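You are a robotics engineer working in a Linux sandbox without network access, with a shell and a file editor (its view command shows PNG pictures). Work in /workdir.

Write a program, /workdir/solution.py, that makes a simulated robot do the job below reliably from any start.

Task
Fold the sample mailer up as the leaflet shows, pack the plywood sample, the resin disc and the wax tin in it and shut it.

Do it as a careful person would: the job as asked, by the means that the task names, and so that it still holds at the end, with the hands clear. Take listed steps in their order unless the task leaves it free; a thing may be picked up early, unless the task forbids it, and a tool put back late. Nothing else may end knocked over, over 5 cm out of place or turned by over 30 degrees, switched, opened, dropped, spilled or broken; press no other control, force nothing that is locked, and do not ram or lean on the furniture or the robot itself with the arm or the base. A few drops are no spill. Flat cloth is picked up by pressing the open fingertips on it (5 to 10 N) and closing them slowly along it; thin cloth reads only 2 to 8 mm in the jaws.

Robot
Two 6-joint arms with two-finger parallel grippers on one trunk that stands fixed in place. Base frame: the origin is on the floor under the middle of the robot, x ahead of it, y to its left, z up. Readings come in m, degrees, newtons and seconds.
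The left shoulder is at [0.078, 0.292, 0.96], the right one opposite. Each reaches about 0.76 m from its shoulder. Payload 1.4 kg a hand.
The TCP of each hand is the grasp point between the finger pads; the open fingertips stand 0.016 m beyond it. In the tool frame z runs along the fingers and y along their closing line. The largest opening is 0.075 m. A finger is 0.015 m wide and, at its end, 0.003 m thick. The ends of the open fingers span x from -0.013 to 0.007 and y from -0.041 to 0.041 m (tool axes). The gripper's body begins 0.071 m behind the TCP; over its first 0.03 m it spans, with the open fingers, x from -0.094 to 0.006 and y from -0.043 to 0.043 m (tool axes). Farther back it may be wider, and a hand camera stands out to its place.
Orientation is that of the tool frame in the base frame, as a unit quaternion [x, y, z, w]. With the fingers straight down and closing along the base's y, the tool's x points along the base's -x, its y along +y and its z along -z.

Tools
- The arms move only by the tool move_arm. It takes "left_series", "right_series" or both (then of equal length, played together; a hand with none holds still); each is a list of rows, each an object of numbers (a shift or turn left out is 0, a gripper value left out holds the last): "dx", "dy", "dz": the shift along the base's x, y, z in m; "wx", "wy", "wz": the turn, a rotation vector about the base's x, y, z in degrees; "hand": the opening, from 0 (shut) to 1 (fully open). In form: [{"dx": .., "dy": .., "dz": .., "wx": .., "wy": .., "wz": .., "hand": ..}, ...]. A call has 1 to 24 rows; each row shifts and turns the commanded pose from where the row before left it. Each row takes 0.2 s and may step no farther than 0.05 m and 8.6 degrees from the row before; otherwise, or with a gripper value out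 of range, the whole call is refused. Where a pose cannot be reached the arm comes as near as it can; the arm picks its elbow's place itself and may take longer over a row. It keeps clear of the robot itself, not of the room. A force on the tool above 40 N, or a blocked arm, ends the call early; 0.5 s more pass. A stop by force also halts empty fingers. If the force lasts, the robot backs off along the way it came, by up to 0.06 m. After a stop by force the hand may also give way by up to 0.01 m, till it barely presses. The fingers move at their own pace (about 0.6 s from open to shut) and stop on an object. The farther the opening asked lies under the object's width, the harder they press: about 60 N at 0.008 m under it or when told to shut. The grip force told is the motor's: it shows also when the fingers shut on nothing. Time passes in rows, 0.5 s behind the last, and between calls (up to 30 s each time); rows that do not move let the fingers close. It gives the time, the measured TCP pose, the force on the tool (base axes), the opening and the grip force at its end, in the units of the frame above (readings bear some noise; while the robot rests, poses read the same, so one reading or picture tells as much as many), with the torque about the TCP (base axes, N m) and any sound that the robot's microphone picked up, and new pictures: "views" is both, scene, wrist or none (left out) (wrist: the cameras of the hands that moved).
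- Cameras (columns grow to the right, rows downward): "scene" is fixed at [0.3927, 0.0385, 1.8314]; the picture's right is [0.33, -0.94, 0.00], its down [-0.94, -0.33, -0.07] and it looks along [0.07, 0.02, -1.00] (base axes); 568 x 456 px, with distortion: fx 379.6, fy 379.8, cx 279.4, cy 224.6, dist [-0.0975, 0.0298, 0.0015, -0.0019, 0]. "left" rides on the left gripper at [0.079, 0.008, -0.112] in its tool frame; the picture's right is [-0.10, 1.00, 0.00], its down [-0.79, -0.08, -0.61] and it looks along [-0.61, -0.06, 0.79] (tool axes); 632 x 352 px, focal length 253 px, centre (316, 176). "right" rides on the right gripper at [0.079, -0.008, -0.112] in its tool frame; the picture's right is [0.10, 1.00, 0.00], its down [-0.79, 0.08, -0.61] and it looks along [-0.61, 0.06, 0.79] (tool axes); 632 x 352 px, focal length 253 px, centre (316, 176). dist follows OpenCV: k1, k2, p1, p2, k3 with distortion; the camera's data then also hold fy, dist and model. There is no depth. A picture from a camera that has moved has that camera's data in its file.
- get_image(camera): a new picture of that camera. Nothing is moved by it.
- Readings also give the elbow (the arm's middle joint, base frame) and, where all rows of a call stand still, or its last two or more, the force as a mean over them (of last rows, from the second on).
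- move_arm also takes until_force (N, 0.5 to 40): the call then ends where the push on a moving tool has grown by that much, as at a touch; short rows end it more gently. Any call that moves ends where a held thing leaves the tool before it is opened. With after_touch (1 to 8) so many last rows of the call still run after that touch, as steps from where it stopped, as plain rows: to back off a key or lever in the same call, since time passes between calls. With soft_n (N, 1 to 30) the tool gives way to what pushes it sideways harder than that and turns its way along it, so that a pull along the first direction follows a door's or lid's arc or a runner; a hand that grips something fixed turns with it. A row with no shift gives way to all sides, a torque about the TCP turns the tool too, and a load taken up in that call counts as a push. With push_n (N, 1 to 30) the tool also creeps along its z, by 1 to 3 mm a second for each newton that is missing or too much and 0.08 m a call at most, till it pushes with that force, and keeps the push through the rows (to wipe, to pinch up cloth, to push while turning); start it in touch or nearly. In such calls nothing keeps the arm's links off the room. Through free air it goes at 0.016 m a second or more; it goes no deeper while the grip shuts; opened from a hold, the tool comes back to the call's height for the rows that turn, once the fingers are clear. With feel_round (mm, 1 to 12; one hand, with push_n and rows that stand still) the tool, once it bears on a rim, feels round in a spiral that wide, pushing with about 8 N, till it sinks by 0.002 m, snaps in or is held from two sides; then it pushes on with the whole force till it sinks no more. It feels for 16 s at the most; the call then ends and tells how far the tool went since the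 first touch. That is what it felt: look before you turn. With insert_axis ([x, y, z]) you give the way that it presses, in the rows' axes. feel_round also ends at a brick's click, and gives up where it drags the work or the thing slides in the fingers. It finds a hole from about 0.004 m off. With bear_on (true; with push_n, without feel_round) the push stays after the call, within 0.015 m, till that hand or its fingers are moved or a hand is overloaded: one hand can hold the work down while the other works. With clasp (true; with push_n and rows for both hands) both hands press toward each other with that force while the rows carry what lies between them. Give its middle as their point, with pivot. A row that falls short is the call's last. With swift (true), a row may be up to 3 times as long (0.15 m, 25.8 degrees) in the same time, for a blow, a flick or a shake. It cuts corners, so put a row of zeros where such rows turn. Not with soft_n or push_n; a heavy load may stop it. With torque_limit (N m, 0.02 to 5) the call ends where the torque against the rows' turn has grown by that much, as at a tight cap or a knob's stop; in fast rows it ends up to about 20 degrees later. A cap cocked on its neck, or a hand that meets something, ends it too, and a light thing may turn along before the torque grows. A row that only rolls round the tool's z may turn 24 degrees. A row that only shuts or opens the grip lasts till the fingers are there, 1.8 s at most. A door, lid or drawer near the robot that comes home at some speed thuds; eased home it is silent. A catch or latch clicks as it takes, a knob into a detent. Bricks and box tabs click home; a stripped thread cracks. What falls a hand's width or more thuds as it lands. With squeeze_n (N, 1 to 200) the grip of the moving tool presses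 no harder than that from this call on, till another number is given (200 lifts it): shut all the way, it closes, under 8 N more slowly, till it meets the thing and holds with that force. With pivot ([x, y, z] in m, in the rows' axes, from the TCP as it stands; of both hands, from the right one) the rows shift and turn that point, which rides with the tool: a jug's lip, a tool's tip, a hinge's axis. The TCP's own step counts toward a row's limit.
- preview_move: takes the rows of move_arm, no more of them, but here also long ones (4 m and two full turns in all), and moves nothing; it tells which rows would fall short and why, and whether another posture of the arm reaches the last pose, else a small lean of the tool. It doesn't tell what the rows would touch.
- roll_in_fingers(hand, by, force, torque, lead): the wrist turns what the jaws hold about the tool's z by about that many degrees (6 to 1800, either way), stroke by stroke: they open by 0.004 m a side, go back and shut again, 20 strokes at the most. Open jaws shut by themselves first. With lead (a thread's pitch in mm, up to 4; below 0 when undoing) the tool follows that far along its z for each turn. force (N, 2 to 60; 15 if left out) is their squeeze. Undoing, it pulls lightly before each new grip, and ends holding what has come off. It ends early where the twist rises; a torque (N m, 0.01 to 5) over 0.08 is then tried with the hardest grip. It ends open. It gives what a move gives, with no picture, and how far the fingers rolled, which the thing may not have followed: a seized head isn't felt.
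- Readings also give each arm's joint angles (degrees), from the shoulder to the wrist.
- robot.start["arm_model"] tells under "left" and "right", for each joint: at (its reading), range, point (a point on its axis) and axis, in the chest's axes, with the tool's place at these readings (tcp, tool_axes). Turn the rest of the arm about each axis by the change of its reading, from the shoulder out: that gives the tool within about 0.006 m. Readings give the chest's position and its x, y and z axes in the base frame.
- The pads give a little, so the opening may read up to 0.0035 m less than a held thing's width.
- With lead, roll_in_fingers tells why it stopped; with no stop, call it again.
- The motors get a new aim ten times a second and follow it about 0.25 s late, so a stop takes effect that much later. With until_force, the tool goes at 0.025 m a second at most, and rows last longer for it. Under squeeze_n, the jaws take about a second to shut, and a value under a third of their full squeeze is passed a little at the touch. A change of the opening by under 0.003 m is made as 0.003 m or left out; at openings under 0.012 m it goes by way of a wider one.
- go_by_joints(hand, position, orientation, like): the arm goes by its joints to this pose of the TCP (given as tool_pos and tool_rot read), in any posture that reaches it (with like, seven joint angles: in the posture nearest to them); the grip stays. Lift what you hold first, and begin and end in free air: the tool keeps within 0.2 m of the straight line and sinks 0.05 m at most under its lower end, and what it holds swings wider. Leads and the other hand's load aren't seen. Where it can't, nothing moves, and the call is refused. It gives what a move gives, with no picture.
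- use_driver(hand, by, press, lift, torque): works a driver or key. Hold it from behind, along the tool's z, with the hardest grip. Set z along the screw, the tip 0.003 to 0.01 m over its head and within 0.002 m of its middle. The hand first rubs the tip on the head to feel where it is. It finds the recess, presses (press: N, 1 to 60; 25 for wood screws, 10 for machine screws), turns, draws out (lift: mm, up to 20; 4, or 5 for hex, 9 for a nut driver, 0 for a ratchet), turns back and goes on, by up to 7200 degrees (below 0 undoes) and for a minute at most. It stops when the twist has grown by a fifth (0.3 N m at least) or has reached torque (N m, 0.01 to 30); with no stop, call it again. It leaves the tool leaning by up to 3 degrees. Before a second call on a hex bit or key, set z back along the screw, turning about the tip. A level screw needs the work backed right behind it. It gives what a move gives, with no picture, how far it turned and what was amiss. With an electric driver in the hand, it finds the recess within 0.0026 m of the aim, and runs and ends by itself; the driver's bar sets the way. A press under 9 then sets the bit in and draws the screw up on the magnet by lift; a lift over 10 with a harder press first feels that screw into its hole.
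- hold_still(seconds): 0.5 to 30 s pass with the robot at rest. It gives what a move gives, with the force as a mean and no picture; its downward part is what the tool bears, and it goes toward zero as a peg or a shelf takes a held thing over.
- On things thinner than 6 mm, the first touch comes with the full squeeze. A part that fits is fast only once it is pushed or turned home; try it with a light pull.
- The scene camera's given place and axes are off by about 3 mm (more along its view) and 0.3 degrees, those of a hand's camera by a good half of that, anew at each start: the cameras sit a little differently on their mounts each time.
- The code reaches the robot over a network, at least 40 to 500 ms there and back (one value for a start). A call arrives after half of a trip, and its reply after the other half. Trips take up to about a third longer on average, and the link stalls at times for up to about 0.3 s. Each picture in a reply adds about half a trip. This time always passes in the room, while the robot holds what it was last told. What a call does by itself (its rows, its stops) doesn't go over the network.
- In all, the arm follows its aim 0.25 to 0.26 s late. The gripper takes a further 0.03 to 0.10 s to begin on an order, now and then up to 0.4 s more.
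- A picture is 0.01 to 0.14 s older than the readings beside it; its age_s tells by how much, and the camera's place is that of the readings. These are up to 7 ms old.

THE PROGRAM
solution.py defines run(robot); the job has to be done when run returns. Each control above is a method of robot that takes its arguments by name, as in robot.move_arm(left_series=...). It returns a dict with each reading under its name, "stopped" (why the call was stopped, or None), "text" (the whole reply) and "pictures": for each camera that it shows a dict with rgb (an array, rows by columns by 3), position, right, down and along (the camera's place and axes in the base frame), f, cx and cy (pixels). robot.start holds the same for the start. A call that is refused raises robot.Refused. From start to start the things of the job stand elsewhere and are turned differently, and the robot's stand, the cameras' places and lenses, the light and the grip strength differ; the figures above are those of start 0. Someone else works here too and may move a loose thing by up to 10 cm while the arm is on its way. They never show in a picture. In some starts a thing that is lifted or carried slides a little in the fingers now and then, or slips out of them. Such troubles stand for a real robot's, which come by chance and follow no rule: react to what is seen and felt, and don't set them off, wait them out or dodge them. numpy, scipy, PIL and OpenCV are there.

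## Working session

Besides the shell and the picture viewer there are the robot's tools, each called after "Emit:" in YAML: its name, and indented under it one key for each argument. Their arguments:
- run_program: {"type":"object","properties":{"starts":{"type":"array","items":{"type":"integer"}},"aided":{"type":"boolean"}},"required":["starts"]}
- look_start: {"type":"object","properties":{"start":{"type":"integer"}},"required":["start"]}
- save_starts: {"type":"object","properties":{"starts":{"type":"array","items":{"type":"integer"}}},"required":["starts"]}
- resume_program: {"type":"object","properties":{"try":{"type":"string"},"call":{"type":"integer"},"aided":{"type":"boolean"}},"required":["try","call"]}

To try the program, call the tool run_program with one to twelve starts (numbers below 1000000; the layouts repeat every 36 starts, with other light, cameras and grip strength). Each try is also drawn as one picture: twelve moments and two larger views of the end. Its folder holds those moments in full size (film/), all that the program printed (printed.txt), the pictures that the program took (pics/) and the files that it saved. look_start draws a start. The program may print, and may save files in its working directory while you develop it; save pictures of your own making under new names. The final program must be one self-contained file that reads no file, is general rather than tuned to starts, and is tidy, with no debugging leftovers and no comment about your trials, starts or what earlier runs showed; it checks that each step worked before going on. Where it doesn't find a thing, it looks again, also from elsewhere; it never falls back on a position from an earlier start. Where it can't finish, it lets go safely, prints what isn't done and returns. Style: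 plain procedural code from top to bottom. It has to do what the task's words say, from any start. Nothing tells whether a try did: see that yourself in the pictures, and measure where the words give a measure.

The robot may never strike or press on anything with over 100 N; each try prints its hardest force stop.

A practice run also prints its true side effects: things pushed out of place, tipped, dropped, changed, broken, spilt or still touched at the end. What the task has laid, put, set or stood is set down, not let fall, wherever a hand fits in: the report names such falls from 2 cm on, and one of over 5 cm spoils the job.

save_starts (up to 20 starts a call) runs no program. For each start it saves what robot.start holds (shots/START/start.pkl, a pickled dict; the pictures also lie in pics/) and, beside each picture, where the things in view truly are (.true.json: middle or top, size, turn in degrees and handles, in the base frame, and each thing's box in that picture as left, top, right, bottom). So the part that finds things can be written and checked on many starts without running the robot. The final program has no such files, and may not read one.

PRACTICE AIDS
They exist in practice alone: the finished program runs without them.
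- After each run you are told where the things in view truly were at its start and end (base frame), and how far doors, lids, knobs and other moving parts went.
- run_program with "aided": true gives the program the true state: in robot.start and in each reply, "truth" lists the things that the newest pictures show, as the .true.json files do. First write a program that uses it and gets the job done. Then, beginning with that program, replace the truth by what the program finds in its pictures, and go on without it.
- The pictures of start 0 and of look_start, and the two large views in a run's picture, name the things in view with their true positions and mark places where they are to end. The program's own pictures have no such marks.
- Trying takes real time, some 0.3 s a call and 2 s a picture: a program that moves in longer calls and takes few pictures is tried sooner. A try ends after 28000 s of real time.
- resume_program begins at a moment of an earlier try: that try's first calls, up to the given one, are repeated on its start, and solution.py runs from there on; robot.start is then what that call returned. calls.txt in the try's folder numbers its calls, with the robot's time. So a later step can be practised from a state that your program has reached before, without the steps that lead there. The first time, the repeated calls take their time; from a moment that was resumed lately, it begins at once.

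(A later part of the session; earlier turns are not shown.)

```bash
cd /workdir && for r in runs/072_start*; do echo "== $r: $(grep -c . $r/debug.txt) lines; stages: $(grep -A1 '== stage' $r/debug.txt | grep -oE '^#[0-9]+' | tr '\n' ' ')"; grep -hE "TROUBLE|!!|BLOCKED|sought" $r/debug.txt | grep -v "click" | cut -c1-150 | head -8; done
```

```text
== runs/072_start107: 215 lines; stages: #332 #423 #535 #578 #624 #842 #932 #1033 
   !! 1046 ['stopped in row 1 (right hand): the held thing left the tool; the commanded pose is now the measured one']
== runs/072_start33: 89 lines; stages: #112 
   !! 172 ['stopped in row 5 (left hand): the force on the tool passed its limit at 40 N (the readings are from after the stop); the commanded pose is
   !! 196 ['stopped in row 4 (left hand): the force on the tool passed its limit at 40 N (the readings are from after the stop); the commanded pose is
   !! 218 ['stopped in row 6 (left hand): the force on the tool passed its limit at 40 N (the readings are from after the stop); the commanded pose is
   !! 219 ['stopped in row 4 (left hand): the force on the tool passed its limit at 40 N (the readings are from after the stop); the commanded pose is
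   !! 220 ['stopped in row 3 (left hand): the force on the tool passed its limit at 40 N (the readings are from after the stop); the commanded pose is
    TROUBLE the back wall does not lift
   !! 271 ['stopped in row 4 (left hand): the force on the tool passed its limit at 40 N (the readings are from after the stop); the commanded pose is
   !! 272 ['stopped in row 3 (left hand): the force on the tool passed its limit at 40 N (the readings are from after the stop); the commanded pose is
== runs/072_start34: 193 lines; stages: #107 #202 #302 #346 #569 #670 #768 
   !! 781 ['stopped in row 1 (right hand): the held thing left the tool; the commanded pose is now the measured one']
== runs/072_start36: 182 lines; stages: #160 #256 #314 #356 #401 #584 #678 #760 
    sought [441.6  46.4 -51.1] [80.9] near [394.3 108.7 -80.2] [0.]
   !! 773 ['stopped in row 1 (right hand): the held thing left the tool; the commanded pose is now the measured one']
== runs/072_start45: 93 lines; stages: #95 
   !! 153 ['stopped in row 5 (left hand): the force on the tool passed its limit at 40 N (the readings are from after the stop); the commanded pose is
   !! 175 ['stopped in row 3 (left hand): the force on the tool passed its limit at 40 N (the readings are from after the stop); the commanded pose is
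   !! 198 ['stopped in row 3 (left hand): the force on the tool passed its limit at 40 N (the readings are from after the stop); the commanded pose is
   !! 199 ['stopped in row 4 (left hand): the force on the tool passed its limit at 40 N (the readings are from after the stop); the commanded pose is
    TROUBLE the back wall does not lift
   !! 281 ['stopped in row 4 (left hand): the force on the tool passed its limit at 40 N (the readings are from after the stop); the commanded pose is
   !! 282 ['stopped in row 3 (left hand): the force on the tool passed its limit at 40 N (the readings are from after the stop); the commanded pose is
   !! 305 ['stopped in row 4 (left hand): the force on the tool passed its limit at 40 N (the readings are from after the stop); the commanded pose is
== runs/072_start47: 191 lines; stages: #124 #206 #285 #346 #389 #587 #683 #765 
   !! 778 ['stopped in row 1 (right hand): the held thing left the tool; the commanded pose is now the measured one']
== runs/072_start48: 278 lines; stages: #130 #225 #283 #325 #370 #554 #652 #735 
    sought [ 372.  -130.4  -99.5] [96.9 86.4 85. ] near [417.1  24.9 -91.5] [0. 0. 0.]
    sought [ 676. -228. -118.] [0. 0. 0.] near [ 372.  -130.4  -99.5] [0. 0. 0.]
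   !! 776 ['stopped in row 6 (right hand): the force on the tool passed its limit at 46 N (the readings are from after the stop); the commanded pose i
   !! 777 ['stopped in row 9 (right hand): the held thing left the tool; the commanded pose is now the measured one']
    sought [ 302.6 -242.5 -106. ] [95.1  0.  60.1] near [ 372.  -130.4  -99.5] [0. 0. 0.]
    sought [ 680. -196. -138.] [0. 0. 0.] near [ 302.6 -242.5 -106. ] [0. 0. 0.]
    sought [ 321.7 -347.5 -109.1] [ 92.   94.9 100.3] near [ 302.6 -242.5 -106. ] [0. 0. 0.]
    TROUBLE the lid does not stay shut
== runs/072_start52: 189 lines; stages: #160 #255 #314 #356 #400 #605 #712 #794 
   !! 193 ['the left forearm leant on something, up to 9 N']
   !! 216 ['the left forearm leant on something, up to 5 N']
   !! 217 ['the left forearm leant on something, up to 5 N']
== runs/072_start54: 177 lines; stages: #129 #224 #283 #325 #370 #542 #641 
== runs/072_start56: 187 lines; stages: #141 #313 #354 #399 #598 #696 #777 
== runs/072_start57: 223 lines; stages: #173 #254 #340 #382 #427 #710 #824 #906 
    sought [332.9 -28.2  32.3] [101.2] near [327.8 -94.2   5.2] [0.]
    TROUBLE the right top does not come up
   !! 715 ['stopped in row 8 (right hand): the held thing left the tool; the commanded pose is now the measured one']
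   !! 919 ['stopped in row 1 (right hand): the held thing left the tool; the commanded pose is now the measured one']
== runs/072_start89: 235 lines; stages: #212 #299 #385 #426 #471 #675 #775 #879 
    sought [833.9 -36.1 -89.7] [ 0.   0.  50.9] near [422.4   0.1 -89.8] [  0.  100.4 104.5]
    TROUBLE the mailer does not look as it should
    sought [836. -24. -90.] [0. 0. 0.] near [422.7   0.3 -89.7] [  0.  104.7 101. ]
    TROUBLE the mailer does not look as it should
```

```bash
cd /workdir && wc -l src/*.py && cat build.sh && cat exp.py
```

```text
  160 src/a_model.py
  391 src/b_see.py
  195 src/c_move.py
  155 src/d_find.py
  348 src/e_arrange.py
  489 src/f_fold.py
  109 src/g_pack.py
  159 src/h_shut.py
   78 src/y_main.py
   91 src/z_debug.py
 2175 total
#!/bin/bash
# build.sh exp.py : development build
cd /workdir; cat src/[a-y]_*.py src/z_debug.py $1 > solution.py; python3 -m py_compile solution.py && date


def experiment(robot):
    _run(robot)
```

```bash
cd /workdir && cat src/y_main.py src/z_debug.py && cat f.sh
```

```text
# ---------------------------------------------------------------- the job

def begin(robot):
    start_state()
    S.update(robot=robot, reply=robot.start, items={}, packed={}, locked=[], carried=None, clicks=0)
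    S["sent"] = {hand: (*read_pose(hand), 75.0) for hand in HANDS}


def arrange():
    survey()
    note('edge', S['edge']); say('surveyed'); est(); things()
    for item in sorted(SIZE, key=lambda item: S["items"][item][0]):
        if abs(S["items"][item][1]) < 350:
            park(item)
    slide_blank()
    say('placed'); est(); things()


def pack_all():
    for item in SIZE:
        if item not in S["packed"]:
            pack(item)


def withdraw():
    """Lets go of whatever the hands hold, and takes them out of the way."""
    wait(0.5)
    S["sent"] = {hand: (*read_pose(hand), S["sent"][hand][2]) for hand in HANDS}
    item = S["carried"]
    if item and holds(item):
        hand, place = HAND_FOR[item], S["items"][item]
        heading, lean = grasp_for(item, place, (PACKING_LEAN[item], 15, 0)) or (0, 0)
        tool = held(heading, lean, heading + 180)
        travel(hand, pose_at(place, 40, tool), 90)
        set_down(item, place, tool)
    for hand in HANDS:
        go(hand, (*aimed(hand)[:2], max(30, aimed(hand)[2])), squeeze_n=200)
        travel(hand, aside(hand), 130)


STAGES = [("laying out the blank", arrange),
          ("creasing the front and back walls", lambda: lift_walls("right", "left")),
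          ("standing them up", lambda: stand_walls("right", "left")),
          ("folding in the left ears", lambda: fold_ears("left")),
          ("folding in the right ears", lambda: fold_ears("right")),
          ("locking the side walls", lock_sides),
          ("packing the samples", pack_all),
          ("folding the wings and the flap", fold_wings_and_flap),
          ("shutting the lid", shut_box)]


def attempt(step):
    """Runs a step; returns what went wrong, or None."""
    try:
        step()
    except (Trouble, S["robot"].Refused) as error:
        note('TROUBLE', error)
        return str(error)
    return None


def run(robot):
    begin(robot)
    for k, (_, stage) in enumerate(STAGES):
        note('== stage', k)
        trouble = attempt(stage)
        if trouble:
            attempt(withdraw)
            trouble = attempt(stage)
        if trouble:
            attempt(withdraw)
            print(f"Stopped because {trouble}. Not done: {'; '.join(name for name, _ in STAGES[k:])}.")
            return
        checkpoint()
    attempt(withdraw)
    print("The mailer is folded, packed and shut.")
# ==== development only
import pickle, copy, time, os
np.set_printoptions(precision=1, suppress=True, linewidth=220)
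LOG=[]; MOVES=[]; T0=time.time()
import builtins, traceback
_out=open('debug.txt','w')
def print(*a,**k):
    builtins.print(*a,file=_out,flush=True)
    if str(a[0]).startswith(('Stopped','The mailer')): builtins.print(*a)
SHORT={'front wall':'front','back wall':'back','lid':'lid','tuck flap':'flap'}
for _h in HANDS:
    SHORT.update({_h+' '+a:_h+' '+b for a,b in (('front ear','front ear'),('back ear','back ear'),('lid wing','wing'),('outer wall','outer'),('wall top','top'),('inner wall','inner'))})
def abbr(n): return ''.join(w[0] for w in n.split()).upper() if ' ' in n else n
def truth_of(r):
    T={k:t for k,(n,t) in S.get('T',{}).items() if n>S['n']-3}
    T.update({t['name']:t for t in (r.get('truth') or []) if t['name'] not in T or S.get('last',0)>=S['T'][t['name']][0]})
    return T,{SHORT[k[14:]]:t['now'] for k,t in T.items() if k[14:] in SHORT}
def say(tag,*hands,**kw):
    r=S['reply']; T,A=truth_of(r); m=T.get('sample mailer')
    print(f"#{S.get('n',0)} {r['time']:.0f}s/{time.time()-T0:.0f} {tag}",*[f"{h[0].upper()} {tip_of(h,kw.get('finger',0))} F{np.array(r[h+'_force'])} o{r[h+'_opening']*1000:.0f}" for h in hands],
          ' '.join(f"{abbr(k)}={A[k]:.1f}" for k in CREASES if k in A and abs(A[k])>=0.3), (f"M{np.array(m['centre'])*1000} {m['yaw']:.0f} t{m['tilt']}" if m else ''),flush=True)
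def est(tag=''):
    sd=np.sqrt(np.diag(S['cov']))[FOLDS]
    print('   est',tag,S['x'][POSE],' '.join(f"{abbr(k)}={a:.0f}~{s:.0f}" for (k,a),s in zip(folds().items(),sd) if abs(a)>=2),flush=True)
_take=take
def take(reply):
    S['n']=S['last']=S.get('n',0)+1
    extra=[x for x in reply['text'].split('\n') if x and not x.startswith(('left_','right_','time','chest','stops so far')) and 'joints allow' not in x]
    if any('as much as was asked' in x for x in extra): pass
    elif extra or reply['stopped']: print('   !!',S['n'],[x[:260] for x in extra] or reply['stopped'],flush=True)
    MOVES.append((S['n'],copy.deepcopy(S['sent']),{k:v for k,v in reply.items() if k!='pictures'},S['x'].copy()))
    return _take(reply)
_use=use_picture
def use_picture(name,picture):
    before=(S['x'].copy(),S['cov'].copy(),dict(S['grey']))
    share=_use(name,picture)
    LOG.append(dict(n=S['n'],name=name,picture=picture,reply={k:v for k,v in S['reply'].items() if k!='pictures'},before=before,x=S['x'].copy(),share=share))
    if share is None or share<0.7: print('   pic',S['n'],name,share and round(share,2))
    return share
def note(*a): print('   ',*a,flush=True)
def merge(r):
    """keeps the newest truth of each thing"""
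    if r.get('truth'):
        for t in r['truth']: S.setdefault('T',{})[t['name']]=(S['n'],t)
def photo(name):
    r=S['robot'].get_image(camera=name); S['n']=S.get('n',0)+1; merge(r)
    if 'click' in r['text']: print('   !! click in picture'); S['clicks']+=r['text'].count('click')
    return r['pictures'][name]
def shoot(name):
    picture=photo(name)
    LOG.append(dict(n=S['n'],name=name,picture=picture,reply={k:v for k,v in S['reply'].items() if k!='pictures'},x=S['x'].copy(),shot=True,grey=dict(S['grey'])))
    return view_of(name,picture)
def things():
    T=truth_of(S['reply'])[0]
    print('   true',*[f"{n[:3]} {np.array(T[n]['centre'])*1000} y{T[n]['yaw']:.0f} t{T[n].get('tilt')}" for n in SIZE if n in T],'| est',*[f"{n[:3]} {p}" for n,p in S['items'].items()],flush=True)
def checkpoint():
    pickle.dump({k:v for k,v in S.items() if k!='robot'},open(f"state_{S['n']}.pkl",'wb')); print('   checkpoint',S['n'],flush=True)
def restore(robot,path):
    S.update(pickle.load(open(path,'rb'))); S['robot']=robot; S['reply']=dict(S['reply'],**{k:v for k,v in robot.start.items() if k!='pictures'}) if 'left_tool_pos' in robot.start else S['reply']
def aided_start(robot):
    start_state(); S.update(robot=robot,reply=robot.start,pictures={},n=0)
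    S['sent']={h:(*read_pose(h),75.0) for h in HANDS}
    m=truth_of(robot.start)[0]['sample mailer']
    for j,v in enumerate([m['centre'][0]*1000,m['centre'][1]*1000,m['yaw']]): reset(j,v,0.6)
def snap(*names):
    for n in names: photo(n)
_run=run
def run(robot):
    try: experiment(robot)
    except Exception: print('Stopped by',traceback.format_exc()[-900:])
    finally: pickle.dump(LOG,open('log.pkl','wb')); pickle.dump(MOVES,open('moves.pkl','wb'))
def sync():
    """aided: take mailer pose and folds from the truth"""
    T,A=truth_of(S['reply']); m=T.get('sample mailer')
    if m:
        for j,v in enumerate([m['centre'][0]*1000,m['centre'][1]*1000,m['yaw']]): reset(j,v,0.6)
    expect(A,0.5)
def rewind(robot,run,state,n):
    """state of an earlier checkpoint, with the commands and estimate of call n of that run"""
    restore(robot,f'/workdir/runs/{state}')
    m=[m for m in pickle.load(open(f'/workdir/runs/{run}/moves.pkl','rb')) if m[0]<=n][-1]
    S['sent'],S['x'],S['n']=m[1],m[3],n
    if 'left_tool_pos' not in robot.start or robot.start['time']==0: S['reply']=m[2]
def tab(hand,tag):
    A=truth_of(S['reply'])[1]; o,t,i=[A.get(hand+' '+k,np.nan) for k in('outer','top','inner')]; r=S['reply']
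    print(f"#{S['n']} {tag} fr={A.get('front',np.nan):.1f} bk={A.get('back',np.nan):.1f} O={o:.1f} T={t:.1f} I={i:.1f} tab x={98.2+58*cos(o)+6.9*cos(o+t)+59.2*cos(o+t+i):.2f} z={1.3+58*sin(o)+6.9*sin(o+t)+59.2*sin(o+t+i):.2f} open {r[hand+'_opening']*1000:.1f} grip {r[hand+'_grip_force']:.0f} F{np.array(r[hand+'_force'])} tip {tip_of(hand)}",flush=True)
def full(hand,tag,cams=('scene','left','right')):
    A={}
    for c in cams: snap(c); A.update(truth_of(S['reply'])[1])
    o,t,i=[A.get(hand+' '+k,np.nan) for k in('outer','top','inner')]; r=S['reply']
    print(f"#{S['n']} {tag} O={o:.1f} T={t:.1f} I={i:.1f} x={98.2+58*cos(o)+6.9*cos(o+t)+59.2*cos(o+t+i):.1f} fr={A.get('front',np.nan):.1f} bk={A.get('back',np.nan):.1f}",*[f"| {h[0]} {tip_of(h)} F{np.array(r[h+'_force'])} o{r[h+'_opening']*1000:.1f} g{r[h+'_grip_force']:.0f}" for h in (hand,OTHER[hand])],flush=True)
#!/bin/bash
# f.sh RUN START FROM TO [drop-regex]: lines between two stage marks
sed -n "/== stage $3/,/== stage $4/p" runs/$1_start$2/debug.txt | sed -E "s/ (${5:-xxx})=[-0-9.~]+//g; s/np\.(float|int)64//g" | cut -c1-${W:-200}
```

```bash
cd /workdir && cat src/a_model.py src/c_move.py
```

```text
import cv2
import numpy as np
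from scipy.spatial.transform import Rotation

# Lengths are in mm and angles in degrees. The mailer's own frame has its origin on the table under the middle of
# the bottom panel, x along the box (left end negative), y towards the lid and z up.
TABLE = 740.0
CARD = 2.6
HANDS = ("left", "right")
SIDE = {"left": 1, "right": -1}
OTHER = {"left": "right", "right": "left"}
DOWN = np.diag([-1.0, 1.0, -1.0])
TIP = np.array([1.0, 0.0, 14.0])
FINGER_END = np.array([[x, y, z] for z, xs, ys in ((14, (-5, 7), (0, 2.3)), (-12, (-25.6, 7.7), (0, 6.4)))
                       for x in xs for y in ys])
RANGE = np.array([[-148, 173], [-88, 118], [16, 175], [-88, 88], [2, 178], [-118, 118]], float)
S = {}


class Trouble(Exception):
    pass


def turn(vector):
    """Rotation matrix of a rotation vector."""
    angle = np.radians(np.sqrt(np.dot(vector, vector)))
    if angle < 1e-9:
        return np.eye(3)
    x, y, z = np.radians(vector) / angle
    k = np.array([[0, -z, y], [z, 0, -x], [-y, x, 0]])
    return np.eye(3) + np.sin(angle) * k + (1 - np.cos(angle)) * k @ k


def turn_between(a, b):
    return np.degrees(Rotation.from_matrix(b @ a.T).as_rotvec())


def wrap(angle):
    return (angle + 180) % 360 - 180


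def sin(angle):
    return np.sin(np.radians(angle))


def cos(angle):
    return np.cos(np.radians(angle))


# ---------------------------------------------------------------- the arms

def forward(hand, q):
    """TCP position, tool axes, and a point and the axis of each joint."""
    s = SIDE[hand]
    points = np.array([[60, 0, 919], [80, 0, 960], [80, 0, 1224], [325, 0, 1284], [325, 0, 1210], [325, 0, 1175],
                       [281, 0, 1043.7]]) + [0, 300 * s, 0]
    axes = np.array([[0, 0, -s], [0, 1, 0], [0, 1, 0], [0, 1, 0], [s, 0, 0], [0, 0, s]], float)
    tool = DOWN
    for j, angle in enumerate(q - np.array([0, 0, 90, 90, 90, 0])):
        r = turn(axes[j] * angle)
        points[j + 1:] = points[j] + (points[j + 1:] - points[j]) @ r.T
        axes[j + 1:] = axes[j + 1:] @ r.T
        tool = r @ tool
    return points[6], tool, points[:6], axes


def inverse(hand, position, tool):
    """Joint angles for a TCP pose; the elbow comes out under its range where the pose is too far away."""
    s = SIDE[hand]
    wrist = position - tool @ [44, 0, 166.3] - [60, 300 * s, 960]
    bearing = np.degrees(np.arctan2(wrist[1], wrist[0]))
    pitch, lean, roll = Rotation.from_matrix(turn([0, 0, -bearing]) @ tool @ DOWN).as_euler("YXZ", degrees=True)
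    out, up = np.hypot(wrist[0], wrist[1]) + 74 * sin(pitch) - 20, wrist[2] + 74 * cos(pitch)
    bend = np.degrees(np.arccos(np.clip((out ** 2 + up ** 2 - 264 ** 2 - 252.24 ** 2) / (2 * 264 * 252.24), -1, 1)))
    shoulder = np.degrees(np.arctan2(out, up) - np.arctan2(252.24 * sin(bend), 264 + 252.24 * cos(bend)))
    elbow = bend + 13.76
    return np.array([-s * bearing, shoulder, elbow, 180 + pitch - shoulder - elbow, 90 + s * lean, s * roll])


def hand_hulls(opening):
    """Convex pieces of the gripper, in the tool frame."""
    sections = [(14, -5, 2.3), (-12, -25.6, 6.4), (-60, -60, 24), (-71, -80, 24)]
    pieces = [np.array([[x, y, z] for x in (-94, 6) for y in (-45, 45) for z in (-71, -101)], float)]
    for s in (1, -1):
        for pair in (sections[:2], sections[1:]):
            pieces.append(np.array([[x, s * (opening / 2 + y), z] for z, back, thick in pair
                                    for x in (back, 6) for y in (0, thick)], float))
    return pieces


# ---------------------------------------------------------------- the mailer

def die_cut():
    """Each panel's parent, a point and the axis of its crease, and its outline when flat."""
    notch = [(-11 * cos(a), -104 + 11 * sin(a)) for a in range(0, 181, 30)]
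    panels = {
        "bottom": (None, None, None, [(-98.2, -46.5), (98.2, -46.5), (98.2, 46.5), (-98.2, 46.5)]),
        "front": ("bottom", (0, -46.5), (-1, 0), [(-94.8, -104), *notch, (94.8, -104), (94.8, -46.5), (-94.8, -46.5)]),
        "back": ("bottom", (0, 46.5), (1, 0), [(-94.8, 46.5), (94.8, 46.5), (94.8, 104.5), (-94.8, 104.5)]),
        "lid": ("back", (0, 104.5), (1, 0), [(-87, 104.5), (87, 104.5), (87, 194.3), (-87, 194.3)]),
        "flap": ("lid", (0, 194.3), (1, 0), [(-81, 194.3), (81, 194.3), (81, 226), (78, 236), (71, 243), (61, 246),
                                             (-61, 246), (-71, 243), (-78, 236), (-81, 226)])}
    ear = [(94.8, 50), (135.5, 50), (135.5, 87), (112, 102), (94.8, 102)]
    wing = [(87, 107), (100, 112), (113, 121), (126, 135), (135.5, 150), (135.5, 171), (87, 187)]
    for hand in HANDS:
        s = -SIDE[hand]
        for name, parent, crease, outline in [
                ("front ear", "front", 94.8, [(x, -y) for x, y in ear[::-1]]),
                ("back ear", "back", 94.8, ear),
                ("wing", "lid", 87, wing),
                ("outer", "bottom", 98.2, [(98.2, -47.5), (156.2, -47.5), (156.2, 47.5), (98.2, 47.5)]),
                ("top", hand + " outer", 156.2, [(156.2, -44), (163.1, -44), (163.1, 44), (156.2, 44)]),
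                ("inner", hand + " top", 163.1, [(163.1, -43.5), (219, -41), (219, 41), (163.1, 43.5)])]:
            panels[hand + " " + name] = (parent, (s * crease, 0), (0, -s), [(s * x, y) for x, y in outline[::s]])
    return {name: (parent, point and np.array([*point, CARD / 2]), axis and np.array([*axis, 0.0]),
                   np.array([[x, y, CARD / 2] for x, y in outline]))
            for name, (parent, point, axis, outline) in panels.items()}


PANELS = die_cut()
CREASES = list(PANELS)[1:]


def panel_frames(angles):
    """For each panel the turn and shift that take it from flat to folded, in the mailer's frame."""
    frames = {"bottom": (np.eye(3), np.zeros(3))}
    for name in CREASES:
        parent, point, axis, _ = PANELS[name]
        r, (above, shift) = turn(axis * angles.get(name, 0.0)), frames[parent]
        frames[name] = (above @ r, above @ (point - r @ point) + shift)
    return frames


def edge_samples():
    """Points along all panels' edges, the outward direction at each, and the panel's number."""
    points, normals, owners = [], [], []
    for k, (_, _, _, outline) in enumerate(PANELS.values()):
        for a, b in zip(outline, np.roll(outline, -1, 0)):
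            length = np.linalg.norm(b - a)
            count = max(1, int(length / 4))
            for i in range(count):
                points.append(a + (b - a) * (i + 0.5) / count)
                normals.append(np.array([b[1] - a[1], a[0] - b[0], 0]) / length)
                owners.append(k)
    return np.array(points), np.array(normals), np.array(owners)


def carried_by(crease):
    """Which panels move when this crease is bent."""
    names = {crease}
    for name in CREASES:
        if PANELS[name][0] in names:
            names.add(name)
    return np.array([name in names for name in PANELS])


EDGE, EDGE_NORMAL, EDGE_PANEL = edge_samples()
CARRIED = np.array([carried_by(name)[EDGE_PANEL] for name in CREASES])


# ---------------------------------------------------------------- moving
# A pose is (TCP position, tool axes, opening), truly, in the base frame.

def take(reply):
    S["reply"] = reply
    S["clicks"] += reply["text"].count("click")
    return reply


def command_for(hand, position, tool):
    """The pose to ask for so that the hand truly gets to this one, or as near as its joints allow."""
    outward = (position - [60, 300 * SIDE[hand], 0]) * [1, 1, 0]
    for back in range(0, 90, 2):
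        q = inverse(hand, position - back * outward / np.linalg.norm(outward), tool) - S["x"][OFFSETS[hand]]
        if q[2] > RANGE[2, 0] + 8:
            break
    return forward(hand, np.clip(q, RANGE[:, 0] + 2, RANGE[:, 1] - 2))[:2]


def aimed(hand):
    """The true pose that the hand was last sent to."""
    position, tool, opening = S["sent"][hand]
    return (*forward(hand, inverse(hand, position, tool) + S["x"][OFFSETS[hand]])[:2], opening)


def margin(hand, pose):
    """Degrees left to the nearest joint limit at this pose."""
    q = inverse(hand, pose[0], pose[1]) - S["x"][OFFSETS[hand]]
    return min((q - RANGE[:, 0]).min(), (RANGE[:, 1] - q).min())


def move(speed=150.0, **paths):
    """Takes one hand or both through their lists of poses, in step."""
    options = {key: paths.pop(key) for key in list(paths) if key not in HANDS}
    rows = {hand: [] for hand in paths}
    for k in range(max(len(path) for path in paths.values())):
        legs, count = {}, 1.0
        for hand, path in paths.items():
            position, tool, opening = path[min(k, len(path) - 1)]
            position, tool = command_for(hand, position, tool)
            shift, spin = position - S["sent"][hand][0], turn_between(S["sent"][hand][1], tool)
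            count = max(count, np.linalg.norm(shift) / (0.2 * speed), np.linalg.norm(spin) / 8.4)
            legs[hand], S["sent"][hand] = (shift, spin, opening), (position, tool, opening)
        count = int(np.ceil(count - 1e-6))
        for hand, (shift, spin, opening) in legs.items():
            values = [*(shift / count / 1000), *(spin / count), min(1.0, opening / 75)]
            rows[hand] += [dict(zip(("dx", "dy", "dz", "wx", "wy", "wz", "hand"), map(float, values)))] * count
    for first in range(0, max(len(series) for series in rows.values()), 24):
        reply = take(S["robot"].move_arm(**{hand + "_series": series[first:first + 24]
                                            for hand, series in rows.items()}, **options))
        if reply["stopped"] or "out of reach" in reply["text"]:
            if not reply["stopped"]:
                wait(0.6)
            for hand in HANDS if reply["stopped"] else paths:
                S["sent"][hand] = (*read_pose(hand), S["sent"][hand][2])
            return False
    return True


def shifted(pose, shift):
    return pose[0] + shift, pose[1], pose[2]


def press(hand, force, stiffness=6.0, reach=26.0):
    """Lowers a hand in small steps till it bears on something with this force; False if it meets nothing firm."""
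    top, depth = aimed(hand), 0.0
    while depth < reach:
        missing = force - lift_force(hand)
        if missing < -4 or missing < 2 and true_arm(hand)[0][2] > top[0][2] - depth + 0.8:
            return True
        depth += np.clip(missing / stiffness, 1.0, 3.5)
        if not go(hand, shifted(top, [0, 0, -depth]), speed=40):
            break
    return False


def held(heading, lean=0.0, toward=0.0):
    """Tool axes: the camera looks along heading, and the hand leans from upright towards a direction."""
    return turn([-lean * sin(toward), lean * cos(toward), 0]) @ turn([0, 0, heading]) @ DOWN


def at(hand, tip, tool, opening=0.0, finger=0):
    """A pose given in the mailer's frame as for the right hand, mirrored for the left.

    tip is the place of the middle between the fingertips, or, with finger, of the pad's end on that side."""
    position = np.array(tip, float) - tool @ (TIP + [0, finger * opening / 2, 0])
    if hand == "left":
        position, tool = position * [-1, 1, 1], np.diag([-1.0, 1, 1]) @ tool @ np.diag([1.0, -1, 1])
    r, origin = mailer_frame()
    return origin + r @ position, r @ tool, opening


def local(hand, pose, finger=0):
    """Where the fingertip is in this pose, in the terms of at()."""
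    r, origin = mailer_frame()
    side = -SIDE[hand]
    return r.T @ (pose[0] + pose[1] @ (TIP + [0, side * finger * pose[2] / 2, 0]) - origin) * [side, 1, 1]


def tip_of(hand, finger=0):
    return local(hand, (*true_arm(hand)[:2], S["reply"][hand + "_opening"] * 1000), finger)


def balls(hand, pose):
    """The hand and forearm as balls: centre and radius."""
    position, tool, _ = pose
    _, _, points, axes = forward(hand, inverse(hand, position, tool))
    local = np.array([[-3, 0, 0, 14], [-14, 0, -40, 26], [-20, 22, -86, 30], [-20, -22, -86, 30], [-68, 22, -86, 30],
                      [-68, -22, -86, 30], [-44, 0, -130, 40], [30, 0, -125, 18], [78, 0, -120, 22]], float)
    links = [[*points[4], 45], [*(points[3] + points[4]) / 2, 45], [*(points[4] + 60 * SIDE[hand] * axes[4]), 36]]
    links += [[*(points[3] + (points[2] - points[3]) * k / 5), 45] for k in range(6)]
    return np.vstack([np.c_[position + local[:, :3] @ tool.T, local[:, 3]], links])


def apart(a, b):
    return (np.linalg.norm(a[:, None, :3] - b[:, :3], axis=2) - a[:, 3:] - b[:, 3]).min()


def reachable(hand, pose):
    """Whether the arm gets to this pose with its joints off their limits and its wrist off the chest."""
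    if margin(hand, pose) < 5:
        return False
    wrist = balls(hand, pose)[:12]
    beyond = np.maximum(0, np.c_[wrist[:, 0] - 168, abs(wrist[:, 1]) - 400, abs(wrist[:, 2] - 885) - 35])
    return (np.linalg.norm(beyond, axis=1) - wrist[:, 3]).min() > 20


def go(hand, *poses, speed=150.0, **options):
    return move(speed, **{hand: list(poses)}, **options)


def finger_skin(opening):
    """Points on the surface of both fingers, in the tool frame."""
    z = np.arange(14, -60, -1.5)
    back, thick = (np.interp(-z, (-14, 12, 60), values) for values in ((-5, -25.6, -60), (2.3, 6.4, 24)))
    return np.vstack([np.c_[back + (7 - back) * a, s * (opening / 2 + thick * b), z]
                      for a in (0, 0.33, 0.67, 1) for b in (0, 1) for s in (1, -1)])


def against(hand, panel, spot, angles, tool, gap=0.0, opening=0.0, finger=0, level=False):
    """The pose in which a finger just touches a panel's outer face, its tip opposite a spot of the flat blank.

    As in at(), all is given as for the right hand. With level, the finger is not put lower than the spot."""
    r, shift = panel_frames(angles)[panel]
    away = -r[:, 2]
    if level and away[2] < 0:
        away = away * [1, 1, 0] / np.hypot(*away[:2])
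    skin, ray = finger_skin(opening), r.T @ away
    skin = [*spot, 0] + (skin[finger * skin[:, 1] >= 0] - TIP - [0, finger * opening / 2, 0]) @ (r.T @ tool).T
    backs = -skin[:, 2] / ray[2]
    corners = cv2.convexHull(PANELS[panel][3][:, :2].astype(np.float32))[:, 0]
    runs, offsets = np.roll(corners, -1, 0) - corners, (skin + backs[:, None] * ray)[:, None, :2] - corners
    inside = (runs[:, 0] * offsets[..., 1] - runs[:, 1] * offsets[..., 0] >= 0).all(1)
    return at(hand, r @ [*spot, 0] + shift + away * (backs[inside].max(initial=0) + gap), tool, opening, finger)


def hold(hand, spot, tool, force=22):
    """Presses the card down at a spot, and keeps pressing while the other hand works."""
    for _ in range(3):
        place = at(hand, (*spot, 6), tool)[0]
        go(hand, at(hand, (*spot, 70), tool))
        may_have_slid(1, 0.5)
        look(hand)
        if np.linalg.norm(at(hand, (*spot, 6), tool)[0] - place) < 10:
            break
        let_go(hand, 40)
    go(hand, at(hand, (*spot, 6), tool))
    if not (press(hand, force) or press(hand, force, 10)):
        raise Trouble(f"the {hand} hand cannot hold the mailer down")


def wait(seconds):
    take(S["robot"].hold_still(seconds=seconds))


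def lift_force(hand):
    return S["reply"][hand + "_force"][2]


def let_go(hand, rise=50.0):
    go(hand, shifted(aimed(hand), [0, 0, rise]))


def follow(hand, poses, lead=(0, 0, 0), speed=120):
    """Takes a hand through these poses against a load: each aim leads its pose by what the hand trailed before.

    Returns False, at once, where the hand is blocked."""
    lead = np.array(lead, float)
    for pose in poses:
        arrived = go(hand, shifted(pose, lead), speed=speed) or "left the tool" in S["reply"]["text"]
        miss = pose[0] - true_arm(hand)[0]
        if not arrived or miss[2] < -7:
            return False
        lead = np.clip(lead + 0.8 * miss, [-28, -28, -7], [28, 28, 10])
    return True
```

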